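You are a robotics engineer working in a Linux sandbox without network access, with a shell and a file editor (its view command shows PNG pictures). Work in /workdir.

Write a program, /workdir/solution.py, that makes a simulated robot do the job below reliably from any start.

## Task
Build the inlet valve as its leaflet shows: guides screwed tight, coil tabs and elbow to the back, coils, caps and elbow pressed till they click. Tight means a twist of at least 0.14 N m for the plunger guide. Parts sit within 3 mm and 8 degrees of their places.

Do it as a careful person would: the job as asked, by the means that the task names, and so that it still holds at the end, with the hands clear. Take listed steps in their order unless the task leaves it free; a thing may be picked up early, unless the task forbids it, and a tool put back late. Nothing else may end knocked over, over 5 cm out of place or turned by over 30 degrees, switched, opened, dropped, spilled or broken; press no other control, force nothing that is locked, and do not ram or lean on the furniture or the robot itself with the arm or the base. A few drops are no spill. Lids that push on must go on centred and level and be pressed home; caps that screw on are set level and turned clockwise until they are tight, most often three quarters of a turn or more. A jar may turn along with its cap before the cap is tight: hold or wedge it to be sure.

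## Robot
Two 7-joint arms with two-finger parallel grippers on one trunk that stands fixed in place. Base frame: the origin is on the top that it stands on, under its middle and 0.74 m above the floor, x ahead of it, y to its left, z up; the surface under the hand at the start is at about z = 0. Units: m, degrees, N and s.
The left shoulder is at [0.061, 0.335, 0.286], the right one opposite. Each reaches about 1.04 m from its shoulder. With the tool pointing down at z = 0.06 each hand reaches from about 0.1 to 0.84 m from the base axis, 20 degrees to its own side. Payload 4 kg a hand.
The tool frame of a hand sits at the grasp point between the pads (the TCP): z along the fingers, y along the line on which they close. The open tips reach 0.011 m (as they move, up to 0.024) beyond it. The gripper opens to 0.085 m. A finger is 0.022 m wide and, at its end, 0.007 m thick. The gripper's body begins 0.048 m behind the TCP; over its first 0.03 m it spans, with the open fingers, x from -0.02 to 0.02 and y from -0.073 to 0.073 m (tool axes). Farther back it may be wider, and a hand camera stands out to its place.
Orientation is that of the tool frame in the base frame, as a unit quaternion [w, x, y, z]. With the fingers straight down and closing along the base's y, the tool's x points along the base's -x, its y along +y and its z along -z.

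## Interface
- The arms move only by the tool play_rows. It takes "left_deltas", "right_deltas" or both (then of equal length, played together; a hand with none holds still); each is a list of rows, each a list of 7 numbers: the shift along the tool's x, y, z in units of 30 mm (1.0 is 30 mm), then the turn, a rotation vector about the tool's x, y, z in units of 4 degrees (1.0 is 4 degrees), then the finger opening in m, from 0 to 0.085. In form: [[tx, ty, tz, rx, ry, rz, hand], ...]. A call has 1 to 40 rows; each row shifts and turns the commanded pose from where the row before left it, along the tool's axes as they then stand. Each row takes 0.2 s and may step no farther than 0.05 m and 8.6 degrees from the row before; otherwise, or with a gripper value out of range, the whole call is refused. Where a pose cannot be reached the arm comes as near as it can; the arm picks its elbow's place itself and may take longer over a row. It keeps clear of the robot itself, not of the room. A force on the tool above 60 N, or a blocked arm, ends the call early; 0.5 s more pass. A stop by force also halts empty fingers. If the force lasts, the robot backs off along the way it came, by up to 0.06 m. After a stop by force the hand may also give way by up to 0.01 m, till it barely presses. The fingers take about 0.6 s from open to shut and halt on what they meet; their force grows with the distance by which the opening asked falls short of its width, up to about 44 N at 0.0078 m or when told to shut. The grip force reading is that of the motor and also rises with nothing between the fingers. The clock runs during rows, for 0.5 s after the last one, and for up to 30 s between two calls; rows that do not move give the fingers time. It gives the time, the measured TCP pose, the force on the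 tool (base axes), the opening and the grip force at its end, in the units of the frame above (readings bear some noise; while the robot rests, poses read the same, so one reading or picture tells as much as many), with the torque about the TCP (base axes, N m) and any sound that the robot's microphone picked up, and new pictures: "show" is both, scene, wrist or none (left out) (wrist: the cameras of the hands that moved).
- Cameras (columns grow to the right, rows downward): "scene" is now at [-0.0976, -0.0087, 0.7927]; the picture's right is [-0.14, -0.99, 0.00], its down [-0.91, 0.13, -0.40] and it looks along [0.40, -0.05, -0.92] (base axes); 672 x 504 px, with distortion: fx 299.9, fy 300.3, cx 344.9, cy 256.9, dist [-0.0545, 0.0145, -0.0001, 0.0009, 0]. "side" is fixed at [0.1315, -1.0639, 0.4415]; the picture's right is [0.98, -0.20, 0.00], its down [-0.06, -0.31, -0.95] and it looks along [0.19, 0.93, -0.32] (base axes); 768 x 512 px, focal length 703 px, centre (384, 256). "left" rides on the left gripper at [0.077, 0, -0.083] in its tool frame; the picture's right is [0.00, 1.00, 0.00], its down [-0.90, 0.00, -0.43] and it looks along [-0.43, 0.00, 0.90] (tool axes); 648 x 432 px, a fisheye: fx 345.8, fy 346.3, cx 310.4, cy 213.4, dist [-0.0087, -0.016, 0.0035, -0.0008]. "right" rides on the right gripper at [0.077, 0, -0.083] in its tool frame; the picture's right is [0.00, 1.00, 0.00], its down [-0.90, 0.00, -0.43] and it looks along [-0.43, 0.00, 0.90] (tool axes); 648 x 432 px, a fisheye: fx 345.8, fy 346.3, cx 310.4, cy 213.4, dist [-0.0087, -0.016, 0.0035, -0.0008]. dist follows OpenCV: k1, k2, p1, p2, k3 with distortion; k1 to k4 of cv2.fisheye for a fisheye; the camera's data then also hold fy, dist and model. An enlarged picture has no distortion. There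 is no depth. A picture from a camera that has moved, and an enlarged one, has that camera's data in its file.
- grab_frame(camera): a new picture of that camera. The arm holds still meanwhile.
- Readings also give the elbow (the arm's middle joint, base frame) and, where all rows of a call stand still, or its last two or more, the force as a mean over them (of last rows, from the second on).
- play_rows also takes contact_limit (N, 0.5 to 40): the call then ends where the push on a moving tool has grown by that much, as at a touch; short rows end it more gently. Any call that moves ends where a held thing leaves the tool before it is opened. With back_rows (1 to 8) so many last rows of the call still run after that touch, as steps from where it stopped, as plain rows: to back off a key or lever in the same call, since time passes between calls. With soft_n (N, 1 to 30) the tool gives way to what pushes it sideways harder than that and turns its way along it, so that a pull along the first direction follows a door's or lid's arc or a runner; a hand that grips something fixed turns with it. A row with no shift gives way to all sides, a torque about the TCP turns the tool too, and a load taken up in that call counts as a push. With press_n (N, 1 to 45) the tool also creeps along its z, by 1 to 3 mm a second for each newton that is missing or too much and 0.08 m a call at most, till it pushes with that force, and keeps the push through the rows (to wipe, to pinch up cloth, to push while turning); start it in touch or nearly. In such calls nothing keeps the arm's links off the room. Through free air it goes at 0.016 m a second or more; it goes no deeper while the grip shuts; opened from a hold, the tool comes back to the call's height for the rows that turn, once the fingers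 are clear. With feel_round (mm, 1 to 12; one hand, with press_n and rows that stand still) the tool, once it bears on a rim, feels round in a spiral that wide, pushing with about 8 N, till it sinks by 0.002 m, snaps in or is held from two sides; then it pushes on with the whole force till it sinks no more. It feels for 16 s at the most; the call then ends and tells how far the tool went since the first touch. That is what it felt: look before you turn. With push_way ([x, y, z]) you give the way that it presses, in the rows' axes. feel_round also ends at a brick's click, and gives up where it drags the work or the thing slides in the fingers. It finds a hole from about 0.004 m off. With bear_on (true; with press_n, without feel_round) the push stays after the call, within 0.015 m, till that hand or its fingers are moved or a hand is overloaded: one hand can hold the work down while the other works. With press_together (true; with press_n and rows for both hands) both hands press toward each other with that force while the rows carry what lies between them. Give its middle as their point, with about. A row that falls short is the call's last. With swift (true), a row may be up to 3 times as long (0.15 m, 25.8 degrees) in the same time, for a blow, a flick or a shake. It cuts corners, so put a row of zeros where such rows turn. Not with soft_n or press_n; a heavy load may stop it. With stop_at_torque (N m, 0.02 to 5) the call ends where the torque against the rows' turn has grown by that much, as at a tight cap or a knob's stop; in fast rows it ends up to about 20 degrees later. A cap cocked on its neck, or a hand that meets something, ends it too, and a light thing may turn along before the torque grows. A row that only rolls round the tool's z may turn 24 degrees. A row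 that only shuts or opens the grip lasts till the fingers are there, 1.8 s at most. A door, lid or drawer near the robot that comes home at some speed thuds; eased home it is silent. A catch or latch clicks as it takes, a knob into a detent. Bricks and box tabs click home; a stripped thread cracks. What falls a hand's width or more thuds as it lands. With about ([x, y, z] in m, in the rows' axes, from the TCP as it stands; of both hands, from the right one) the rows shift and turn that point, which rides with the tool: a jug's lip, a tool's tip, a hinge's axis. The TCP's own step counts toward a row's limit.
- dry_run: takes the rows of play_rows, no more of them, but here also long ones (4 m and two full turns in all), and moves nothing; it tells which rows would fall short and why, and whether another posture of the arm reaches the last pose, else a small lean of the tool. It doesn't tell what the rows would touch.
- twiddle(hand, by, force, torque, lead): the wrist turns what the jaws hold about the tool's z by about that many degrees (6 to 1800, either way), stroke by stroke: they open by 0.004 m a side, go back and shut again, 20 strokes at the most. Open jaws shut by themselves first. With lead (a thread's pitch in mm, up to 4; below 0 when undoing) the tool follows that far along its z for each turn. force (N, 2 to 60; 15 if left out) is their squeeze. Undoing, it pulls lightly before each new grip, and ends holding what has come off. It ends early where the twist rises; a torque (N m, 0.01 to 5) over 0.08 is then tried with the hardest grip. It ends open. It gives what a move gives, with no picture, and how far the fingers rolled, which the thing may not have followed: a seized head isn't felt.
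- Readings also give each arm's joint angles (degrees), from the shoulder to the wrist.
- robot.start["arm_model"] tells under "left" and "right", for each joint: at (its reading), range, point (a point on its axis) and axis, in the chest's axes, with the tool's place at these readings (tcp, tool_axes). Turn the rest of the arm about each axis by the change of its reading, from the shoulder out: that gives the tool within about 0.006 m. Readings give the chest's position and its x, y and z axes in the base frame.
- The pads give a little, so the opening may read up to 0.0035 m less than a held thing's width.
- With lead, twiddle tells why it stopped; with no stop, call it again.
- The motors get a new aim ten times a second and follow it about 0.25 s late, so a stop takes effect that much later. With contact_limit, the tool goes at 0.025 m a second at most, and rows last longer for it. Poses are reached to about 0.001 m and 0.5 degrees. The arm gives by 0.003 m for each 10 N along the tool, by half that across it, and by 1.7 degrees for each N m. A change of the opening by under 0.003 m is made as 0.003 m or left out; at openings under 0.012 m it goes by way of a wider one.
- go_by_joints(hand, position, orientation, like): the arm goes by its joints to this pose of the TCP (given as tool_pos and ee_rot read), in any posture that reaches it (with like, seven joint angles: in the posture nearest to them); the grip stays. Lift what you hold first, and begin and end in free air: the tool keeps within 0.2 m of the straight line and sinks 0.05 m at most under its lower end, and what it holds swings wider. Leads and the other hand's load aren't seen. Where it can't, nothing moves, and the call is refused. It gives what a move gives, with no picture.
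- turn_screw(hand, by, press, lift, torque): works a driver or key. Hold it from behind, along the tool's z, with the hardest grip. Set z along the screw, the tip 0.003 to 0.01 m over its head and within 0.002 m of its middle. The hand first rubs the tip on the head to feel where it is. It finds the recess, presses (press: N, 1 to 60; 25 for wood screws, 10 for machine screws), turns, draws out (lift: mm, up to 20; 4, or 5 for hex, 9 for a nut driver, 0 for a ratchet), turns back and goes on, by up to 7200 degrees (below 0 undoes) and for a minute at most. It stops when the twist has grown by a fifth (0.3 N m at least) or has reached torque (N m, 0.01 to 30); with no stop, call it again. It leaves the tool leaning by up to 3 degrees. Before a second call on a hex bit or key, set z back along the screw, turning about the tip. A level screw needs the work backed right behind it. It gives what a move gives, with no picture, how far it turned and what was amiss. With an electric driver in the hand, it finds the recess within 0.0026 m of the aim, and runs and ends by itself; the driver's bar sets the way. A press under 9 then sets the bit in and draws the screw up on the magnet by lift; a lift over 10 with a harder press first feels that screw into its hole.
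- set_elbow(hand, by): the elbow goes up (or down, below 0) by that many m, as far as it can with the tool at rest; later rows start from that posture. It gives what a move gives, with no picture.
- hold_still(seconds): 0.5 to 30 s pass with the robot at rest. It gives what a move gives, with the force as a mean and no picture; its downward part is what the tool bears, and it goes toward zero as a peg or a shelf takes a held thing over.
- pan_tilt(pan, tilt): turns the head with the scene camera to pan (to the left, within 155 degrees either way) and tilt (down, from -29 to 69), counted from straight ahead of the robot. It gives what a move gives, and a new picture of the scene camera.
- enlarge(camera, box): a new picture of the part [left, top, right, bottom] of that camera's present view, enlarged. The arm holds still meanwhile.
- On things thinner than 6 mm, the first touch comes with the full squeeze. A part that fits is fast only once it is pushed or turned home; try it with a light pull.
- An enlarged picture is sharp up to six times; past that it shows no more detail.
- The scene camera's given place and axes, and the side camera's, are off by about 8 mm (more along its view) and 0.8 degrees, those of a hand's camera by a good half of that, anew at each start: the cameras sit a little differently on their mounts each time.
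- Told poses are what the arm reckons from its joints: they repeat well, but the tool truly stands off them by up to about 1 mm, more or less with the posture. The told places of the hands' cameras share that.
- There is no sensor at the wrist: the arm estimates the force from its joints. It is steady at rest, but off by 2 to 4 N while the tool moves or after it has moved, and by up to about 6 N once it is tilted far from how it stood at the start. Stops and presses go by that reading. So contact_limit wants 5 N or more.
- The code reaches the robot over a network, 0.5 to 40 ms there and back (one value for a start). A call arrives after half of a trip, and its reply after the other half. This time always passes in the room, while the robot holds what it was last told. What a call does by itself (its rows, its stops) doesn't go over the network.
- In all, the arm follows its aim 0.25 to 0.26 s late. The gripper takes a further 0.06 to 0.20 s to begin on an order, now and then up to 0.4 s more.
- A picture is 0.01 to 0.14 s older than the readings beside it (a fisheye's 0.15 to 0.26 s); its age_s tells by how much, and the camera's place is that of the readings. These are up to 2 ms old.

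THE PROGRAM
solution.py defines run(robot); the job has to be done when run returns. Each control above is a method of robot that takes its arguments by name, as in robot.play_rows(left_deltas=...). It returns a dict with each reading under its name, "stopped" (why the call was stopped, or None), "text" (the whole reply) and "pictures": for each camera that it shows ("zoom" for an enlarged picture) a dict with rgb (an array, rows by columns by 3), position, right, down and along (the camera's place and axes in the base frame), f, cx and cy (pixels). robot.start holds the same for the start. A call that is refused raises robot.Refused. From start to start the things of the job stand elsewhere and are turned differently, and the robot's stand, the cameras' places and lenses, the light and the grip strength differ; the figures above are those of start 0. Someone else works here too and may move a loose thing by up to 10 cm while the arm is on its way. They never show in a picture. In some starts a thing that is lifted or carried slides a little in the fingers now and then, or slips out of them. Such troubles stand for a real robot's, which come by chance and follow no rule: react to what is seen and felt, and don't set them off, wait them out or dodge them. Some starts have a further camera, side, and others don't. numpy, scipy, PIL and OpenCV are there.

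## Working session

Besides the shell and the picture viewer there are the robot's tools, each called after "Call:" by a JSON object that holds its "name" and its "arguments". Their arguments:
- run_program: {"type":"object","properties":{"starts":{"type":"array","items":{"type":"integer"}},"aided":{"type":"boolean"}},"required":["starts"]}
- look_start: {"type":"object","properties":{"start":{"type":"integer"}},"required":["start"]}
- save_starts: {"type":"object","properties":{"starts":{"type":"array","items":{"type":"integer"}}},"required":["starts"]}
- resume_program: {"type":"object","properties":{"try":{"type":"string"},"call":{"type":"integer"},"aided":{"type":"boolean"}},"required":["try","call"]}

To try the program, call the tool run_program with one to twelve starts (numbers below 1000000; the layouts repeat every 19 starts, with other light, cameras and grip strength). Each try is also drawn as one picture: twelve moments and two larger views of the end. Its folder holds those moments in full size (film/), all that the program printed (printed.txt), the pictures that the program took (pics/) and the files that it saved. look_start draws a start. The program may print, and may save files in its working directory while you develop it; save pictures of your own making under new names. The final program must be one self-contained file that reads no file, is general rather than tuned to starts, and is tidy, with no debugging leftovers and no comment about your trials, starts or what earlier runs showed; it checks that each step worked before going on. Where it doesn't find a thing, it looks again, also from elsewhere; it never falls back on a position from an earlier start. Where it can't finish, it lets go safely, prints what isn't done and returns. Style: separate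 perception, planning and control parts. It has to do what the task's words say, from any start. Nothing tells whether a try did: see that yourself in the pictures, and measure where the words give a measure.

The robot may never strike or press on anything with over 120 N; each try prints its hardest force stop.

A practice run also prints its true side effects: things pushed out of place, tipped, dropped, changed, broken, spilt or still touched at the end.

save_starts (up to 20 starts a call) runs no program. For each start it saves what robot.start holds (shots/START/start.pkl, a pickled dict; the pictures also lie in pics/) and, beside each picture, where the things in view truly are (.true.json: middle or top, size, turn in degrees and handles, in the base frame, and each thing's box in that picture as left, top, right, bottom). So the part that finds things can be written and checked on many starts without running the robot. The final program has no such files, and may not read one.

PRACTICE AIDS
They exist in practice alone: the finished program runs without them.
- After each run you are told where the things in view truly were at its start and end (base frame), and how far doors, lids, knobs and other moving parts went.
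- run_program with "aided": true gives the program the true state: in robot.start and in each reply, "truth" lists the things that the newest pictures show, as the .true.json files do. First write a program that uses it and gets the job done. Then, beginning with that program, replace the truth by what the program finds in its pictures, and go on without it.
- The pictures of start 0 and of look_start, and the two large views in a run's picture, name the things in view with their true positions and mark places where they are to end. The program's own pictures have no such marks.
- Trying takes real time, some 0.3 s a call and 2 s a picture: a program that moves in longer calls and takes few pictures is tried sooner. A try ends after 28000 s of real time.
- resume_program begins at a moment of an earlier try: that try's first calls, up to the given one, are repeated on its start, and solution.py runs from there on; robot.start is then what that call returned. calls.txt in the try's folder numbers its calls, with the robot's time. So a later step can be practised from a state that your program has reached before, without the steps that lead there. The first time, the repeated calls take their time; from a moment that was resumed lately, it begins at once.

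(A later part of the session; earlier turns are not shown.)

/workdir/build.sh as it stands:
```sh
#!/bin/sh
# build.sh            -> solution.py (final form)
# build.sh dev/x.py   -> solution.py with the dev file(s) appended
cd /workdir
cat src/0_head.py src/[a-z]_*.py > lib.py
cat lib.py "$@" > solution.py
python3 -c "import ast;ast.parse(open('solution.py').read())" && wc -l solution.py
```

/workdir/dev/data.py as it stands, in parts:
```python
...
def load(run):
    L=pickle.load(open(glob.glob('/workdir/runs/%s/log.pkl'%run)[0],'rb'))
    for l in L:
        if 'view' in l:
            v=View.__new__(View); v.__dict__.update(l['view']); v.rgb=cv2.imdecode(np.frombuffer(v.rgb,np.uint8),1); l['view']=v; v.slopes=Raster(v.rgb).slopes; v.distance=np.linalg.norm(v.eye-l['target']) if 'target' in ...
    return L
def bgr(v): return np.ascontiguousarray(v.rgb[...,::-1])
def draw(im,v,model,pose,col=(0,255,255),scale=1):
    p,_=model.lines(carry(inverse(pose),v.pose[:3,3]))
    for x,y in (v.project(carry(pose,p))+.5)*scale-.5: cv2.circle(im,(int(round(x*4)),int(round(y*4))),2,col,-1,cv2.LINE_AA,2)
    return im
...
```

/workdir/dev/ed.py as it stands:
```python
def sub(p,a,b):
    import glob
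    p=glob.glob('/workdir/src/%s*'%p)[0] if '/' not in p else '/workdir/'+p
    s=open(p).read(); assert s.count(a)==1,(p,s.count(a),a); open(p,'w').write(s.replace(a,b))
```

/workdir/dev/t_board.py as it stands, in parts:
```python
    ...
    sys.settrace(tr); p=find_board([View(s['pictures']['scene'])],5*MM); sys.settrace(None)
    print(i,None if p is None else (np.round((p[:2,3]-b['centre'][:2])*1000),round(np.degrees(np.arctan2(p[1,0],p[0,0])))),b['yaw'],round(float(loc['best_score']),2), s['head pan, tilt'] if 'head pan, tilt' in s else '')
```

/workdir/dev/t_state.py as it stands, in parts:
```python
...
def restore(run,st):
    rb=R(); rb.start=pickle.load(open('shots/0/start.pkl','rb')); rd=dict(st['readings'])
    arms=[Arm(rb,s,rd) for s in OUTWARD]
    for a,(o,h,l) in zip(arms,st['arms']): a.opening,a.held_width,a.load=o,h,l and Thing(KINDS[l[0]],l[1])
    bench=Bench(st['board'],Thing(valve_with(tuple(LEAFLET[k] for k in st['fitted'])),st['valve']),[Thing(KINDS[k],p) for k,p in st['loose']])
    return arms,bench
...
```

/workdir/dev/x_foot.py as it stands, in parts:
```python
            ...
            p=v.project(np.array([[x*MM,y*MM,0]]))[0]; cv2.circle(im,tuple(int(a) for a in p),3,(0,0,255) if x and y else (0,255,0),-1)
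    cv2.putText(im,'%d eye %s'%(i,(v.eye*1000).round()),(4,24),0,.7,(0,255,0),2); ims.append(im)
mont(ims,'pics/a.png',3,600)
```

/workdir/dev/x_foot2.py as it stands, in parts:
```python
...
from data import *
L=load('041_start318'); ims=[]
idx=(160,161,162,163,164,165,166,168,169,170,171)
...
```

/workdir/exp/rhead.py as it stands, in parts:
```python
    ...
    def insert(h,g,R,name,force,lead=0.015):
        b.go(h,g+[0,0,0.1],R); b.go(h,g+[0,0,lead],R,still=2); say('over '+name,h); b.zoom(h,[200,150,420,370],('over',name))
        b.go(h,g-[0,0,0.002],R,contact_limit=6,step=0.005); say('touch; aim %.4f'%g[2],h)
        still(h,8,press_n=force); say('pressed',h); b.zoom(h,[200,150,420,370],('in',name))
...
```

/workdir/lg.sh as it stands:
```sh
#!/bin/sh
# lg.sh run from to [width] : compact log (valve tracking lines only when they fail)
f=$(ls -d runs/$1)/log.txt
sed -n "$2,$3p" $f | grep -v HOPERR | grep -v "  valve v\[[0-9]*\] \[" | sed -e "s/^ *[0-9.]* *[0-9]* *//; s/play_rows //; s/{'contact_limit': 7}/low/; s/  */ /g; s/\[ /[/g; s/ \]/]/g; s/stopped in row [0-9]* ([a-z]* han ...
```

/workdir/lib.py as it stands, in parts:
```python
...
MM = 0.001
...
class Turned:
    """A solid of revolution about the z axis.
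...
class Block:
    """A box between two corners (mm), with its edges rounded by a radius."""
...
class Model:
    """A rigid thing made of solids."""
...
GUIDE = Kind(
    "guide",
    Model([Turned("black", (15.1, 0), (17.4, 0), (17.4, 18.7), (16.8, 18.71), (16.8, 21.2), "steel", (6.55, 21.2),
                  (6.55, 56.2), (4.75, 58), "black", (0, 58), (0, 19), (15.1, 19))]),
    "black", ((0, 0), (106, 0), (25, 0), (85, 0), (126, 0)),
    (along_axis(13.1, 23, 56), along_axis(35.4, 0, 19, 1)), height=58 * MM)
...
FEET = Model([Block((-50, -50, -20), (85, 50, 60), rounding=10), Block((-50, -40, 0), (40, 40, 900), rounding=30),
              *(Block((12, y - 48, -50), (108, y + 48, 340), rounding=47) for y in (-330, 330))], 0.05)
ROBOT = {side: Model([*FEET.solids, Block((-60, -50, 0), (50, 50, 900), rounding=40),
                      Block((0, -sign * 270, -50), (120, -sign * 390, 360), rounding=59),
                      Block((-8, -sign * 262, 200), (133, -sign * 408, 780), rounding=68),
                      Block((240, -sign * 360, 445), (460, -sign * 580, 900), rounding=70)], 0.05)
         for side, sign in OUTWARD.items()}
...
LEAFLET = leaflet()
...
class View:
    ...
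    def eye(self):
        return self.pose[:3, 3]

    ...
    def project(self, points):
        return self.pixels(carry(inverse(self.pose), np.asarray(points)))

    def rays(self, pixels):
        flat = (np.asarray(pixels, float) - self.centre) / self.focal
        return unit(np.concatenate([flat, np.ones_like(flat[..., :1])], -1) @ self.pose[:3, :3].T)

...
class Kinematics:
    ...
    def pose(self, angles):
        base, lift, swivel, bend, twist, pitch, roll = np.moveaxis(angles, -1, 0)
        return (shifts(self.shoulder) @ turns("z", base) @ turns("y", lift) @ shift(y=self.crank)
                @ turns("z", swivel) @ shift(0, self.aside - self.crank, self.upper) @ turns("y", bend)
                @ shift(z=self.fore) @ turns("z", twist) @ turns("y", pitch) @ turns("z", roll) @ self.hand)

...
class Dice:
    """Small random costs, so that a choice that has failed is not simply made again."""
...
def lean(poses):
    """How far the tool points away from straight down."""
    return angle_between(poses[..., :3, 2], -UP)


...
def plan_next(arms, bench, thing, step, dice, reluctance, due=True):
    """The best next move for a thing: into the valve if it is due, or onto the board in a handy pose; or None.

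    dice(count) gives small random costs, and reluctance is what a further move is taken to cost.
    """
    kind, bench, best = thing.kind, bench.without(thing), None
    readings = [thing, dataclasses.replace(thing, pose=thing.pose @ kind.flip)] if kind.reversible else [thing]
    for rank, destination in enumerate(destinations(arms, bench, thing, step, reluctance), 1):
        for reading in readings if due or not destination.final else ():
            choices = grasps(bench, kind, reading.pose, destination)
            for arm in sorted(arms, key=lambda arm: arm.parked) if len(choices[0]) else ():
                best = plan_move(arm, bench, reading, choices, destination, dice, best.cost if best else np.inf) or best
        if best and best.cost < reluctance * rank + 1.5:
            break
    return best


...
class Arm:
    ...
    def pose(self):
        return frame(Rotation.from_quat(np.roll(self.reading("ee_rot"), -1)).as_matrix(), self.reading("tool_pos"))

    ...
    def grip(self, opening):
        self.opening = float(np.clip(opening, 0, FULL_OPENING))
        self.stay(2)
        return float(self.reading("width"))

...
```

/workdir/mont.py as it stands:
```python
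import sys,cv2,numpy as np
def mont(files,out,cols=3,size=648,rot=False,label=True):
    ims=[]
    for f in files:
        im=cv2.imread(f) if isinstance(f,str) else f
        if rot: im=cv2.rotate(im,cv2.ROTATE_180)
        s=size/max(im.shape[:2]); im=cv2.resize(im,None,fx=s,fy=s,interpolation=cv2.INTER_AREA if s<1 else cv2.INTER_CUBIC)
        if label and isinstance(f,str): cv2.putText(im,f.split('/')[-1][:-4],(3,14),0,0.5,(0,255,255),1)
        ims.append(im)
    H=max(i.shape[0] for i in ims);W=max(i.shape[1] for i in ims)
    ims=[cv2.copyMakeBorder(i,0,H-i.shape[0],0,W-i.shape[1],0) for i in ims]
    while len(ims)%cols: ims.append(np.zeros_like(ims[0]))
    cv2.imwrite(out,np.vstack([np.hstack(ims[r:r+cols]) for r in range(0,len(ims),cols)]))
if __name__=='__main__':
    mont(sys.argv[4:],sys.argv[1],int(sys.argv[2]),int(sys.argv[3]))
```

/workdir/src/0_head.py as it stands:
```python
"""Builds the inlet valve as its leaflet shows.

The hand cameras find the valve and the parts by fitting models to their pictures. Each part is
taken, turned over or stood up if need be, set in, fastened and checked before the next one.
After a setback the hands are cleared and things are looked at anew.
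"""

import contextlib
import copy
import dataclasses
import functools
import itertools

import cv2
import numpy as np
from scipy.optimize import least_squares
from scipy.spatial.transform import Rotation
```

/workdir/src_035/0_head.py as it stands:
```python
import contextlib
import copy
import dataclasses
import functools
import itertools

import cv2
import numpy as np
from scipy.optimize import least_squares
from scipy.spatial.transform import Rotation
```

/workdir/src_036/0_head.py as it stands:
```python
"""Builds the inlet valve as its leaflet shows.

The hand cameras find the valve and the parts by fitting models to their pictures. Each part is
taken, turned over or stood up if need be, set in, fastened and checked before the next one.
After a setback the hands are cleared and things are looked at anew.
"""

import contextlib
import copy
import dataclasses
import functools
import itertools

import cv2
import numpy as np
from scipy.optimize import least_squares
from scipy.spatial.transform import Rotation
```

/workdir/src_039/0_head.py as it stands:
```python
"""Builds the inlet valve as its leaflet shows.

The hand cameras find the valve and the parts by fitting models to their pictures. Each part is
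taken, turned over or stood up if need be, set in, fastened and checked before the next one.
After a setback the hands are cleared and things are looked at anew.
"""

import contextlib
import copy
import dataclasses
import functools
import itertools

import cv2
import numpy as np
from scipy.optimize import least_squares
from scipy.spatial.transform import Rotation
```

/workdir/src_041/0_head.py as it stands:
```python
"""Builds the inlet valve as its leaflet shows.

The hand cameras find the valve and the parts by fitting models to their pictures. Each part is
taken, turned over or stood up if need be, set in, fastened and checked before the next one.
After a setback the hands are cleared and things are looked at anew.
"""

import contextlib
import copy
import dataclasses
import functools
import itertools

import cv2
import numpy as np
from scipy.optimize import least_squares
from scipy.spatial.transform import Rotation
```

View /workdir/pics/a.png

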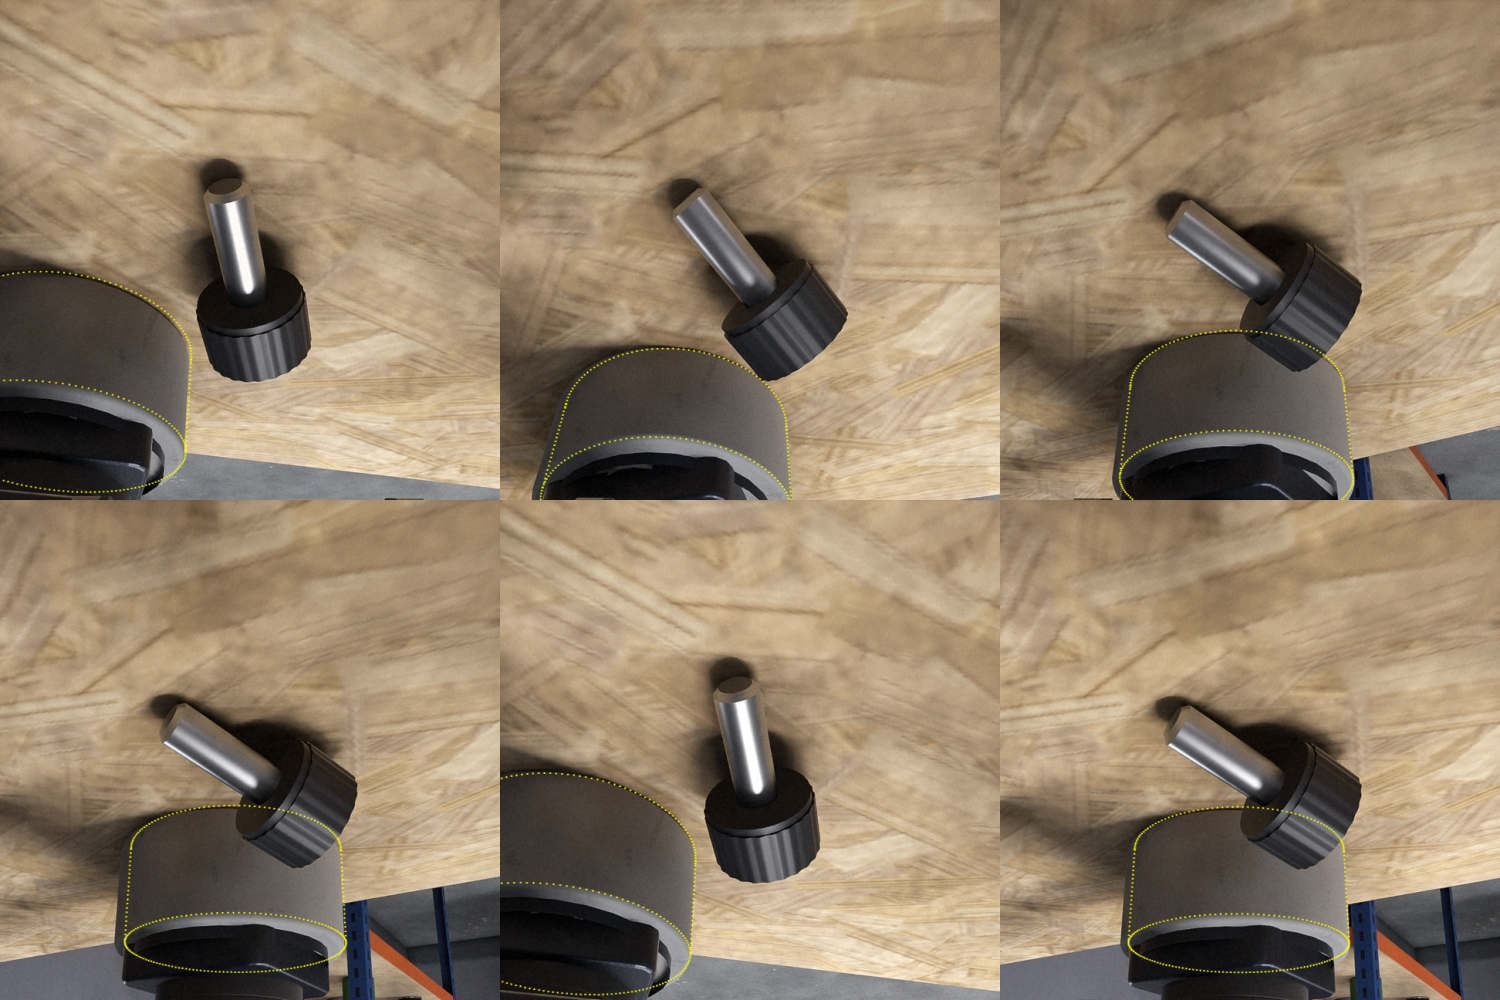

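```bash
cd /workdir && cat > dev/x_foot3.py <<'EOF'
import sys; sys.path.insert(0,'dev')
from data import *
L=load('041_start318'); ims=[]
for i in (84,85,97,104,118,141):
    v=L[i]['view']; im=bgr(v)
    draw(im,v,Model([Turned((0,0),(48,0),(48,44),(0,44))],2*MM),np.eye(4),(0,255,255))
    draw(im,v,Model([FEET.solids[1]],3*MM),np.eye(4),(0,255,0))
    draw(im,v,Model([ROBOT['right'].solids[4]],3*MM),np.eye(4),(0,0,255))
    cv2.putText(im,'%d eye %s'%(i,(v.eye*1000).round()),(4,24),0,.7,(0,255,0),2); ims.append(im)
mont(ims,'pics/a.png',3,500)
EOF
python3 dev/x_foot3.py
```

```text
(no output)
```

View /workdir/pics/a.png

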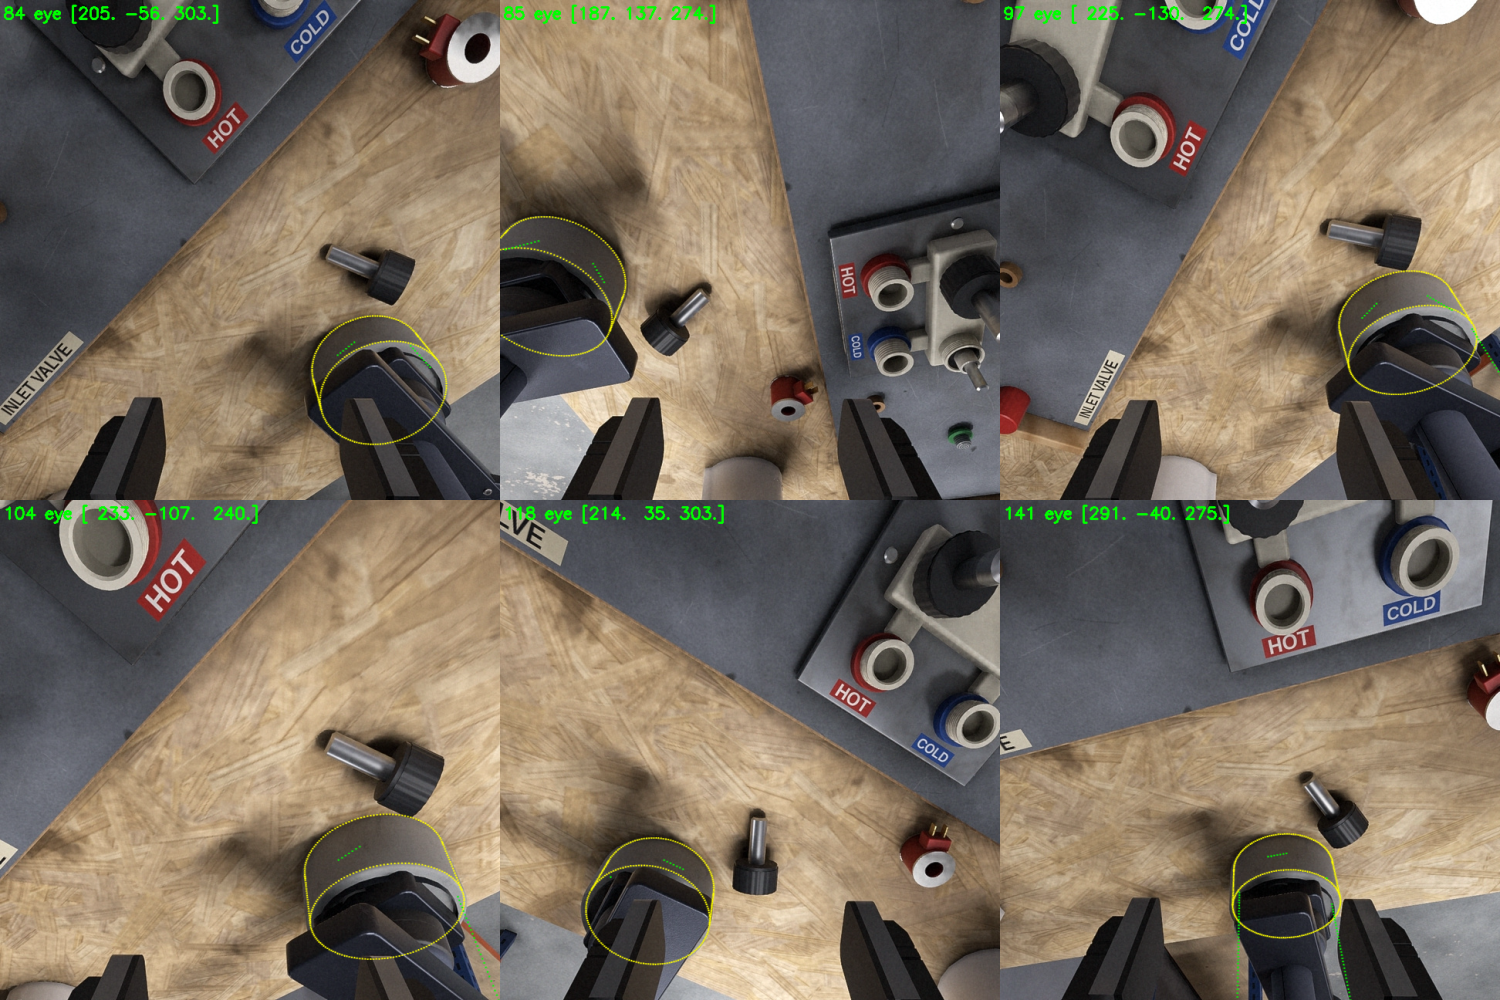

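```bash
cd /workdir && cat > dev/x_foot4.py <<'EOF'
import sys; sys.path.insert(0,'dev')
from data import *
L=load('041_start318'); ims=[]
for i in (84,85,97,104,118,141):
    v=L[i]['view']; im=bgr(v)
    c=v.project(np.array([[0.01,0,.08]]))[0]
    h=v.focal*.09/np.linalg.norm(v.eye-(0,0,.08))
    M=np.array([[250/h,0,250-c[0]*250/h],[0,250/h,250-c[1]*250/h]])
    o=cv2.warpAffine(im,M,(500,500)); o=np.uint8(255*(o/255.)**.55)
    for g in range(0,500,50):
        cv2.line(o,(g,0),(g,6),(0,255,255)); cv2.line(o,(0,g),(6,g),(0,255,255))
    cv2.putText(o,'%d'%(i),(4,24),0,.7,(0,255,0),2); ims.append(o)
    print(i,c,h)
mont(ims,'pics/a.png',3,500)
print(pickle.load(open('runs/041_start318/states.pkl','rb'))[-1]['readings']['head pan, tilt'])
EOF
python3 dev/x_foot4.py
```

```text
84 [504.0975 542.1533] 155.14294032234832
85 [ 45.8349 439.0421] 158.0617437320081
97 [538.185 498.332] 148.43812243524096
104 [502.0995 591.9357] 186.25691424721626
118 [185.0854 570.4803] 154.50690680967423
141 [371.6069 562.5023] 135.46760220676242
[-0.3, 61.4]
```

View /workdir/pics/a.png

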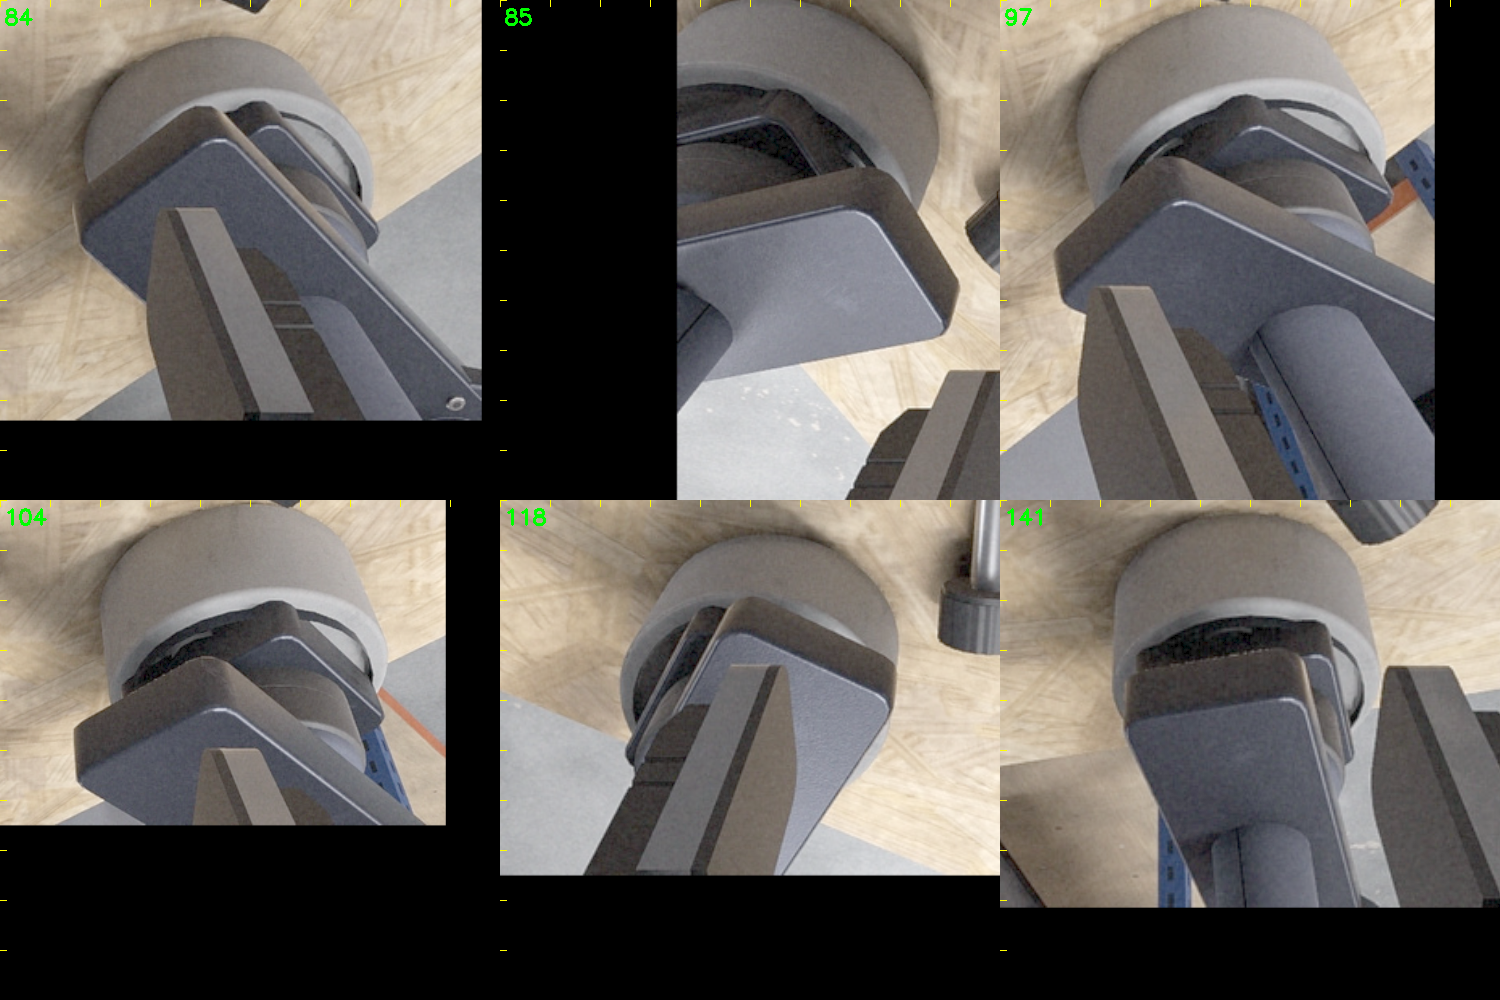

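```bash
cd /workdir && cat > dev/x_foot5.py <<'EOF'
import sys; sys.path.insert(0,'dev')
from data import *
L=load('041_start318')
P={'A':{84:(218,140),97:(180,202),104:(215,208),141:(303,198),85:(445,335),118:(390,208)},
   'B':{84:(80,240),97:(62,300),104:(78,280),141:(127,218),85:(365,208),118:(235,132)},
   'Abot':{84:(205,108),97:(165,157),104:(205,158),141:(295,150),85:(458,285),118:(395,168)},
   'lowA':{84:(270,127),97:(262,127),104:(288,137),141:(328,156)},
   'polefront':{97:(290,312),141:(260,323)}}
for n,pts in P.items():
    A=np.zeros((3,3)); b=np.zeros(3)
    for i,p in pts.items():
        v=L[i]['view']; c=v.project(np.array([[0.01,0,.08]]))[0]; h=v.focal*.09/np.linalg.norm(v.eye-(0,0,.08))
        r=v.rays((np.array(p)-250)*h/250+c); M=np.eye(3)-np.outer(r,r); A+=M; b+=M@v.eye
    print(n,np.linalg.solve(A,b)*1000)
EOF
python3 dev/x_foot5.py; python3 - <<'EOF'
import pickle,glob
print(sorted((round(pickle.load(open(f,'rb'))['head pan, tilt'][0]),round(pickle.load(open(f,'rb'))['head pan, tilt'][1])) for f in glob.glob('/workdir/shots/*/start.pkl')))
EOF
```

```text
A [ 71.5871 -23.5052 108.8832]
B [ 71.8941  24.8709 107.8714]
Abot [ 70.8347 -23.2121  90.2965]
lowA [ 30.2777 -31.092   61.9263]
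polefront [  2.828   -0.3378 102.9282]
[(-26, 69), (-16, 61), (-15, 66), (-11, 64), (-10, 66), (-9, 63), (-9, 65), (-9, 66), (-8, 66), (-8, 69), (-7, 64), (-6, 64), (-6, 65), (-5, 69), (-5, 69), (-4, 66), (-3, 63), (-3, 69), (-1, 65), (-1, 66), (0, 64), (1, 66), (3, 55), (4, 59), (5, 61), (5, 64), (6, 62), (8, 69), (9, 63), (11, 64), (11, 65), (11, 66), (12, 69), (13, 68), (15, 69), (17, 64), (19, 66), (23, 56), (23, 69)]
```

```bash
cd /workdir && python3 - <<'EOF'
import pickle,glob,numpy as np
r=[]
for f in glob.glob('/workdir/shots/*/start.pkl'):
    s=pickle.load(open(f,'rb')); r.append((*s['head pan, tilt'],*(np.array(s['pictures']['scene']['position'])*1000).round(),*(np.array(s['chest position'])*1000).round()))
for x in sorted(r)[::3]: print([float(a) for a in x])
EOF
ls runs | tail -30
```

```text
[-26.2, 68.8, -106.0, -26.0, 790.0, 0.0, 0.0, 286.0]
[-11.2, 64.0, -95.0, -13.0, 795.0, -0.0, 0.0, 286.0]
[-9.0, 63.4, -94.0, -11.0, 796.0, -0.0, 0.0, 286.0]
[-7.8, 68.8, -101.0, -8.0, 790.0, -0.0, 0.0, 286.0]
[-5.6, 63.8, -94.0, -6.0, 796.0, -0.0, 0.0, 286.0]
[-4.2, 66.2, -97.0, -5.0, 793.0, 0.0, 0.0, 286.0]
[-1.4, 65.7, -96.0, -2.0, 793.0, 0.0, 0.0, 286.0]
[0.9, 65.7, -96.0, 1.0, 794.0, 0.0, -0.0, 286.0]
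[5.1, 61.2, -90.0, 6.0, 799.0, 0.0, -0.0, 286.0]
[7.7, 68.8, -101.0, 8.0, 790.0, -0.0, -0.0, 286.0]
[11.1, 64.8, -96.0, 13.0, 794.0, 0.0, -0.0, 286.0]
[12.6, 68.1, -101.0, 13.0, 791.0, -0.0, -0.0, 286.0]
[19.4, 66.0, -100.0, 21.0, 793.0, 0.0, 0.0, 286.0]
035_start162
035_start167
036_start304
036_start305
036_start308
036_start313
036_start314
036_start315
036_start319
036_start321
037_start308
038_start173
038_start174
039_start306
039_start307
039_start309
039_start310
039_start311
039_start312
039_start316
039_start317
040_start309
041_start318
041_start320
041_start322
041_start323
041_start327
041_start328
041_start330
041_start332
```

```bash
cd /workdir && python3 - <<'EOF'
import sys; sys.path.insert(0,'dev')
from ed import sub
sub('b_cat','''FEET = Model([Block((-50, -50, -20), (85, 50, 60), rounding=10), Block((-50, -40, 0), (40, 40, 900), rounding=30),
              *(Block((12, y - 48, -50), (108, y + 48, 340), rounding=47) for y in (-330, 330))], 0.05)
''','''FEET = Model([Turned((0, 0), (50, 0), (50, 47), (0, 47)), Block((-120, -28, 88), (77, 28, 111)),
              Block((-50, -40, 0), (40, 40, 900), rounding=30),
              *(Block((12, y - 48, -50), (108, y + 48, 340), rounding=47) for y in (-330, 330))], 0.05)
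''')
EOF
sh build.sh dev/rec.py; cat dev/t_chain.py; cat > dev/t_318.py <<'EOF'
import sys; sys.path.insert(0,'dev')
from t_state import *
st=pickle.load(open('runs/041_start318/states.pkl','rb'))[3]
arms,bench=restore('',st)
thing=[t for t in bench.loose if t.kind is GUIDE][0]
t0=time.time()
p=plan_next(arms,bench,thing,LEAFLET[6],Dice(),2)
print(time.time()-t0, p and (p.arm.side,p.final,lean(p.thing.pose@p.grip),lean(p.goal@p.grip),p.opening,p.cost,p.goal[:3,3],p.grip[:3,3],p.thing.pose@p.grip))
EOF
python3 dev/t_318.py
```

```text
2711 solution.py
"""random dropped poses of each kind: does the planner's chain end in the valve?"""
import sys; sys.path.insert(0,'dev')
from t_state import *
st=pickle.load(open('runs/034_start129/states.pkl','rb'))[0]
arms,bench=restore(None,st); rng=np.random.default_rng(int(sys.argv[1])); everything=list(bench.loose)
RESTS={'coil':[(90,75),(90,-75),(90,105),(90,-135),(180,0)],'cap':[(90,0),(180,0)],'elbow':[(90,90),(90,-90),(90,180),(180,0),(35,0)],'screen':[(60,0),(118,0),(180,0)],'guide':[(106,0),(0,0)],'diaphragm':[(108,0),(47,0),(180,0),(75,0)],'plunger':[(90,0)]}
for i,step in enumerate(LEAFLET):
  K=step.kind
  if 'blue' in step.where or sys.argv[2:] and K.name.split()[-1] not in sys.argv[2:]: continue
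  bench.valve.kind=valve_with(tuple(LEAFLET[:i]))
  others=[t for t in everything if any(s.kind is t.kind for s in LEAFLET[i+1:])]
  for tilt,spin in RESTS[K.name.split()[-1]]:
    while True:
        x,y=rng.uniform(.13,.48),rng.uniform(-.38,.25)
        p=turn('z',rng.uniform(0,360))@turn('y',tilt)@turn('z',spin)@shifts(-K.model.bounds[0]); p=shift(x,y)@p
        p=raised(p,-bench.gap_under(K,p)); pts=carry(p,K.model.skin(2*MM)[0])
        if min(m.distance(carry(inverse(q),pts)).min() for m,q in [t.body for t in others+bench.fixed if t is not bench.valve]+[(FEET,np.eye(4))])>.002 and bench.valve.kind.model.distance(carry(inverse(bench.valve.pose),pts)).min()>-.0005 and np.ptp(bench.ground(pts))==0: break
    s='%s (%d,%d) at %.2f %.2f %.3f: '%(K.name,tilt,spin,x,y,K.model.lowest(p)); t0=time.time(); dice=Dice()
    for moves in range(6):
        th=Thing(K,p); bench.loose=others+[th]
        pl=plan_next(arms,bench,th,step,dice,2+moves); dice.unrest+=.3*moves
        if pl is None: s+='NONE '+str([(round(g*1e3),t.kind.name) for g,t in bench.neighbours(th)[:1]])+' valve %.0f'%(1e3*bench.valve.kind.model.distance(carry(inverse(bench.valve.pose),pts+.004*UP)).min()); break
        p=pl.goal; tl=angle_between(p[:3,2],UP)
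        s+='%s%.0f/%.0f c%.0f t%.0f > '%(pl.arm.side[0],lean(th.pose@pl.grip),lean(p@pl.grip),pl.cost,tl)
        if pl.final: break
        if 0<tl<=K.righting+.5: p=shift(*carry(p,K.model.bounds[0])[:2],.011)
    else: s+='LOOP'
    print(s,'%.0fs'%(time.time()-t0),flush=True)
1.6211183071136475 ('left', False, np.float64(41.93608600594737), np.float64(65.00000000000001), np.float64(0.0291), np.float64(4.952597964026182), array([0.442 , 0.0198, 0.011 ]), array([-0.0199, -0.0004,  0.0488]), array([[ 0.6708,  0.4323, -0.6026,  0.1013],
       [ 0.3216, -0.9017, -0.2889, -0.0419],
       [-0.6683,  0.    , -0.7439,  0.0274],
       [ 0.    ,  0.    ,  0.    ,  1.    ]]))
```

```bash
cd /workdir && ls dev; cat build.sh; grep -l "fitted" dev/*.py | head -30; nproc; free -g; sed -n 660,668p runs/041_start318/calls.txt | cut -c1-200
```

```text
collect.py
data.py
depth.py
ed.py
loads.pkl
loads.py
mount.pkl
rec.py
s_plunger.py
s_stats.py
show_spots.py
spots.pkl
st_plot.py
studies.py
studies_a.pkl
studies_b.pkl
studies_c.pkl
studies_d.pkl
sv.py
t_318.py
t_board.py
t_cal.py
t_chain.py
t_coil.py
t_col.py
t_plan.py
t_refine.py
t_route.py
t_spot.py
t_state.py
t_valve.py
t_wrist.py
t_yaw.py
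vthr.py
x_cling.py
x_foot.py
x_foot2.py
x_foot3.py
x_foot4.py
x_foot5.py
x_hop.py
x_room.py
zv.py
#!/bin/sh
# build.sh            -> solution.py (final form)
# build.sh dev/x.py   -> solution.py with the dev file(s) appended
cd /workdir
cat src/0_head.py src/[a-z]_*.py > lib.py
cat lib.py "$@" > solution.py
python3 -c "import ast;ast.parse(open('solution.py').read())" && wc -l solution.py
dev/depth.py
dev/rec.py
dev/s_plunger.py
dev/studies.py
dev/sv.py
dev/t_state.py
dev/t_wrist.py
dev/t_yaw.py
dev/vthr.py
2
               total        used        free      shared  buff/cache   available
Mem:               3           0           3           0           0           3
Swap:              0           0           0
660 1163.7 s enlarge
661 1173.7 s go_by_joints
662 1176.1 s go_by_joints
663 1176.1 s enlarge
664 1178.2 s go_by_joints
665 1178.2 s enlarge
666 1179.8 s play_rows
667 1182.0 s go_by_joints
668 1182.0 s enlarge
```

```bash
cd /workdir && grep -n "SETBACK\|=== DO" runs/041_start323/log.txt | cut -c1-120; ./lg.sh 041_start323 150 275 200
```

```text
11: 272.4   50 !!! SETBACK the right arm finds no way to its goal call 148
16: 397.4   72 !!! SETBACK the right arm finds no way to its goal call 224
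25: 484.1   82 === DO elbow (outlet) attempt 0 call 272 MB 317
35: 521.9   88 !!! SETBACK the elbow cannot be made out in the fingers call 292
40: 550.6   88 === DO elbow (outlet) attempt 1 call 308 MB 317
53: 653.7   98 !!! SETBACK the left arm was stopped on its way: stopped (left hand): the held thing left the tool; the c
55: 660.6   98 === DO elbow (outlet) attempt 2 call 370 MB 323
93: 818.9  108 === DO diaphragm (red seat) attempt 0 call 453 MB 334
114: 876.8  112 === DO diaphragm (blue seat) attempt 0 call 490 MB 334
135: 928.4  116 === DO plunger (red seat) attempt 0 call 525 MB 334
159:1037.6  124 === DO plunger (blue seat) attempt 0 call 588 MB 334
175:1321.7  174 !!! SETBACK the right arm finds no way to its goal call 755
191:1681.6  216 !!! SETBACK no plunger is to be seen call 961
192:1683.7  216 === DO plunger (blue seat) attempt 1 call 962 MB 336
243:2548.4  335 !!! SETBACK no plunger is to be seen call 1448
244:2551.0  335 === DO plunger (blue seat) attempt 2 call 1449 MB 365
262:2831.3  377 !!! SETBACK the plunger cannot be made out in the fingers call 1599
267:2853.7  377 === DO plunger (blue seat) attempt 3 call 1612 MB 501
294:2952.3  390 === DO guide (red seat) attempt 0 call 1667 MB 501
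359:3270.0  404 === DO guide (blue seat) attempt 0 call 1807 MB 501
399:3445.0  424 !!! SETBACK the valve is not where it was call 1918
404:3461.3  424 === DO guide (blue seat) attempt 1 call 1928 MB 501
452:3714.8  435 === DO red coil (red seat) attempt 0 call 2032 MB 501
473:3788.4  440 !!! SETBACK the red coil did not come up call 2080
475:3799.0  440 === DO red coil (red seat) attempt 1 call 2091 MB 501
517:3952.6  452 === DO blue coil (blue seat) attempt 0 call 2178 MB 501
559:4117.7  464 === DO screen (red inlet) attempt 0 call 2266 MB 501
584:4192.2  469 === DO screen (blue inlet) attempt 0 call 2309 MB 501
606:4256.9  473 === DO red cap (red inlet) attempt 0 call 2346 MB 501
633:4327.9  479 === DO blue cap (blue inlet) attempt 0 call 2390 MB 501
660:4408.1  484 === DO elbow (outlet) attempt 0 call 2436 MB 501
665:4427.9  487 === DO red coil (red seat) attempt 0 call 2445 MB 501
670:4448.0  490 === DO blue coil (blue seat) attempt 0 call 2454 MB 501
675:4457.5  493 === DO red cap (red inlet) attempt 0 call 2459 MB 501
680:4469.9  495 === DO blue cap (blue inlet) attempt 0 call 2465 MB 501
lower [-0 -0.7 -1.3 0.3 -0.1 -0.1]
load v[140] [-0 -0.2 -0.] 0 0.54 
engaged True [1 0.1] [0.3 0.]
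grip 24.0 -> 23.8 g 0.0 F [-0.3 1.2 5.6] Tz 0.27 dT 0.03
seated v[141, 142] plunger@[288.2 -47.1 73.7] tilt 2 hd 1 sup 0.44 sh 0.40 
misfit [0.4 0.5] [2.1 0.]
=== DO plunger (blue seat) attempt 0 call 588 MB 334
study v[145, 146] 
study v[147, 148] 
stock wanting {plunger: 1}
study v[157, 158] blue coil@[330.2 211 27.] tilt 0 hd -169 sup 0.40 sh 0.32
study v[159, 160] plunger@[325.8 -3.1 15.2] tilt 91 hd -179 sup 0.29 sh 0.17
study v[161, 162] guide@[259.2 -227.7 25.5] tilt 108 hd 106 sup 0.31 sh 0.34
study v[163, 164] 
study v[165, 166] diaphragm@[197.3 205 20.2] tilt 114 hd -180 sup 0.35 sh 0.12; diaphragm@[198.2 176.3 20.1] tilt 112 hd 180 sup 0.27 sh 0.07; diaphragm@[196.8 233.2 20.1] tilt 112 hd -180 sup 0.26 sh
study v[167, 168] 
study v[169, 170] red coil@[222.4 -391.5 27.] tilt 0 hd -159 sup 0.40 sh 0.44
study v[171, 172] diaphragm@[197.1 244.9 20.3] tilt 104 hd 180 sup 0.33 sh 0.09; diaphragm@[197.8 221.7 20.3] tilt 104 hd 179 sup 0.29 sh 0.06
stock wanting {plunger: 1}
stock wanting {plunger: 1}
study v[193, 194] 
study v[195, 196] guide@[258.2 -228.4 24.9] tilt 106 hd 105 sup 0.55 sh 0.35
!!! SETBACK the right arm finds no way to its goal call 755
stock wanting {plunger: 1}
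study v[199, 200] 
study v[201, 202] screen@[308.2 66.1 21.] sup 0.44 sh 0.33; plunger@[297 -2.3 26.5] tilt 92 hd 180 sup 0.28 sh 0.12
stock wanting {plunger: 1}
study v[221, 222] blue coil@[330.5 210.9 27.] tilt 0 hd -170 sup 0.43 sh 0.38; plunger@[331.2 267.2 26.] sup 0.39 sh 0.10
stock wanting {}
study v[223, 224] blue coil@[332.5 209.1 27.] tilt 0 hd -173 sup 0.39 sh 0.27; plunger@[330.8 268.8 26.] sup 0.32 sh 0.02
study v[227, 228] 
stock wanting {plunger: 1}
study v[247, 248] blue coil@[332.4 211.3 27.] tilt 0 hd -172 sup 0.43 sh 0.33
study v[249, 250] 
study v[251, 252] 
study v[253, 254] guide@[258.9 -225.5 24.9] tilt 106 hd 105 sup 0.51 sh 0.40
study v[255, 256] guide@[119.8 157.5 13.9] tilt 105 hd -60 sup 0.42 sh 0.38; diaphragm@[194.5 234.8 20.6] tilt 119 hd -180 sup 0.29 sh 0.19; diaphragm@[195.6 190.8 20.7] tilt 120 hd -180 sup 0.28 sh 0
stock wanting {diaphragm: -1, plunger: 1}
!!! SETBACK no plunger is to be seen call 961
=== DO plunger (blue seat) attempt 1 call 962 MB 336
stock wanting {diaphragm: -1, plunger: 1}
study v[267, 268] guide@[120.2 157.6 13.8] tilt 106 hd -60 sup 0.49 sh 0.39; diaphragm@[192 222.2 19.8] tilt 108 hd -180 sup 0.30 sh 0.04
study v[269, 270] 
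study v[271, 272] guide@[258.5 -229.1 25.] tilt 105 hd 120 sup 0.40 sh 0.33
study v[273, 274] diaphragm@[195.1 244.4 19.9] tilt 109 hd -180 sup 0.28 sh 0.20; diaphragm@[200 173.4 22.8] tilt 79 hd -180 sup 0.25 sh 0.08
study v[275, 276] screen@[307.6 68.3 21.] sup 0.47 sh 0.38
study v[277, 278] plunger@[323.1 -1 15.2] tilt 89 hd -2 sup 0.29 sh 0.16
stock wanting {plunger: 1}
stock wanting {plunger: 1}
study v[299, 300] 
study v[301, 302] 
study v[303, 304] 
study v[305, 306] 
study v[307, 308] 
stock wanting {plunger: 1}
study v[311, 312] screen@[307.3 66.3 21.] sup 0.43 sh 0.43
study v[313, 314] 
stock wanting {plunger: 1}
study v[333, 334] guide@[258.5 -227.5 25.1] tilt 107 hd 120 sup 0.38 sh 0.38
study v[335, 336] blue coil@[330.3 210.5 27.] tilt 0 hd -167 sup 0.38 sh 0.31; plunger@[331.8 266.4 26.] sup 0.33 sh 0.05
study v[337, 338] plunger@[326.9 -2.2 15.5] tilt 88 hd 0 sup 0.29 sh 0.18
study v[339, 340] 
study v[341, 342] 
study v[343, 344] guide@[120.4 156.9 13.8] tilt 106 hd -60 sup 0.50 sh 0.38; diaphragm@[196.8 174.3 19.9] tilt 108 hd 105 sup 0.27 sh -0.02
study v[345, 346] plunger@[322.9 -2.5 15.1] tilt 89 hd 1 sup 0.26 sh 0.16
study v[347, 348] guide@[259 -220 28.5] tilt 115 hd 121 sup 0.26 sh 0.21
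study v[349, 350] 
study v[351, 352] guide@[122.4 160.2 15.4] tilt 99 hd -76 sup 0.34 sh 0.22
study v[353, 354] guide@[120.7 156.7 14.] tilt 107 hd -60 sup 0.52 sh 0.33; diaphragm@[195.6 221.1 19.8] tilt 108 hd 180 sup 0.28 sh 0.10
study v[355, 356] guide@[119.7 157.1 14.] tilt 105 hd -60 sup 0.53 sh 0.36; diaphragm@[197.1 172.6 20.4] tilt 116 hd -180 sup 0.28 sh 0.16
stock wanting {plunger: 1}
stock wanting {plunger: 1}
study v[377, 378] guide@[257.9 -228.2 25.1] tilt 107 hd 99 sup 0.37 sh 0.37
study v[379, 380] blue coil@[332.1 211.8 27.] tilt 0 hd -173 sup 0.42 sh 0.34
study v[381, 382] diaphragm@[195.7 205 19.9] tilt 109 hd 180 sup 0.29 sh 0.31; diaphragm@[195 222.3 20.2] tilt 114 hd -180 sup 0.37 sh 0.24
study v[383, 384] 
study v[385, 386] blue coil@[332.3 208.5 27.] tilt 0 hd -173 sup 0.39 sh 0.28; plunger@[331.8 265.3 26.] sup 0.28 sh 0.16
study v[387, 388] diaphragm@[197.1 221.5 19.8] tilt 108 hd -180 sup 0.29 sh 0.10
study v[389, 390] diaphragm@[193.9 246.8 19.8] tilt 109 hd -180 sup 0.37 sh 0.19; diaphragm@[194.6 223.5 19.8] tilt 109 hd -180 sup 0.33 sh 0.17
study v[391, 392] guide@[119.9 157.1 13.8] tilt 106 hd -60 sup 0.51 sh 0.39
study v[393, 394] 
study v[395, 396] 
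study v[397, 398] 
study v[399, 400] 
study v[401, 402] 
study v[403, 404] 
study v[405, 406] 
study v[407, 408] diaphragm@[199 179.1 19.9] tilt 107 hd 180 sup 0.28 sh 0.11; diaphragm@[198.1 205.8 19.8] tilt 108 hd 180 sup 0.28 sh 0.10; diaphragm@[197.2 232.6 19.8] tilt 108 hd 180 sup 0.26 sh 0
study v[409, 410] red coil@[219.6 -390.4 27.] tilt 0 hd -158 sup 0.46 sh 0.50
stock wanting {plunger: 1}
!!! SETBACK no plunger is to be seen call 1448
=== DO plunger (blue seat) attempt 2 call 1449 MB 365
stock wanting {plunger: 1}
study v[421, 422] blue coil@[332.2 208.7 27.] tilt 0 hd -173 sup 0.35 sh 0.26; plunger@[331.8 265.4 26.] sup 0.33 sh 0.13
stock wanting {}
study v[423, 424] blue coil@[331.5 212 27.] tilt 0 hd -165 sup 0.38 sh 0.27
study v[427, 428] 
stock wanting {plunger: 1}
study v[447, 448] blue coil@[329.8 209.1 27.] tilt 0 hd -174 sup 0.48 sh 0.55; plunger@[329.9 266 26.] sup 0.41 sh 0.33
stock wanting {}
study v[449, 450] blue coil@[329.2 209.1 27.] tilt 0 hd -174 sup 0.56 sh 0.49; plunger@[329.6 265.9 26.] sup 0.33 sh 0.33
plan right final True lean 30/30 open 24.0/24.0 cost 3.7 goal [289.5 -115.1 58.3] grip [-0 -6.5 42.2] 
grip 24.0 -> 24.2 g 0.0 F [-0.9 2.2 -0.8] Tz -0.12 dT -0.01
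hoverfit v[451] [2.7 0.7 -0.] 0.84 was 0.33
#1590 r low [332.1 259.7 52.3] F [-0.5 0.2 2.1] Tz -0.02 w 24.2 g 0.0 
lower [0.8 0.1 0.6 -0.2 0.3 -0.2]
grip -1.0 -> 8.2 g 47.0 F [-0.6 0.1 2.1] Tz -0.03 dT 0.01
#1598 r {contact_limit: 8} [295.5 -118.3 116.2] F [0.1 0.7 1.2] Tz -0.03 w 8.2 g 46.4 
load v[452] None None None 
!!! SETBACK the plunger cannot be made out in the fingers call 1599
#1609 r {contact_limit: 8} [423.3 -61 100.1] F [-1.6 1.9 -0.5] Tz -0.02 w 8.2 g 47.7 
#1610 r low [423.5 -60 52.5] F [-1.8 2 1.3] Tz -0.07 w 8.2 g 46.5 STOP 
lower [-0.8 -0.7 -15.6 0 -0.2 -0.]
grip 24.0 -> 23.8 g 0.1 F [-1.5 2.2 0.8] Tz -0.06 dT -0.01
=== DO plunger (blue seat) attempt 3 call 1612 MB 501
seated v[453, 454] None 
study v[457, 458] plunger@[423.6 -56.2 16.] tilt 86 hd 120 sup 0.37 sh 0.26
stock wanting {}
study v[459, 460] plunger@[423.9 -55 15.] tilt 90 hd -47 sup 0.51 sh 0.30
plan right final True lean 35/55 open 24.0/24.0 cost 9.2 goal [289.7 -112.1 58.9] grip [-23.1 -0 28.7] 
grip 24.0 -> 23.8 g 0.0 F [-1.7 2.6 1.4] Tz -0.16 dT 0.02
```

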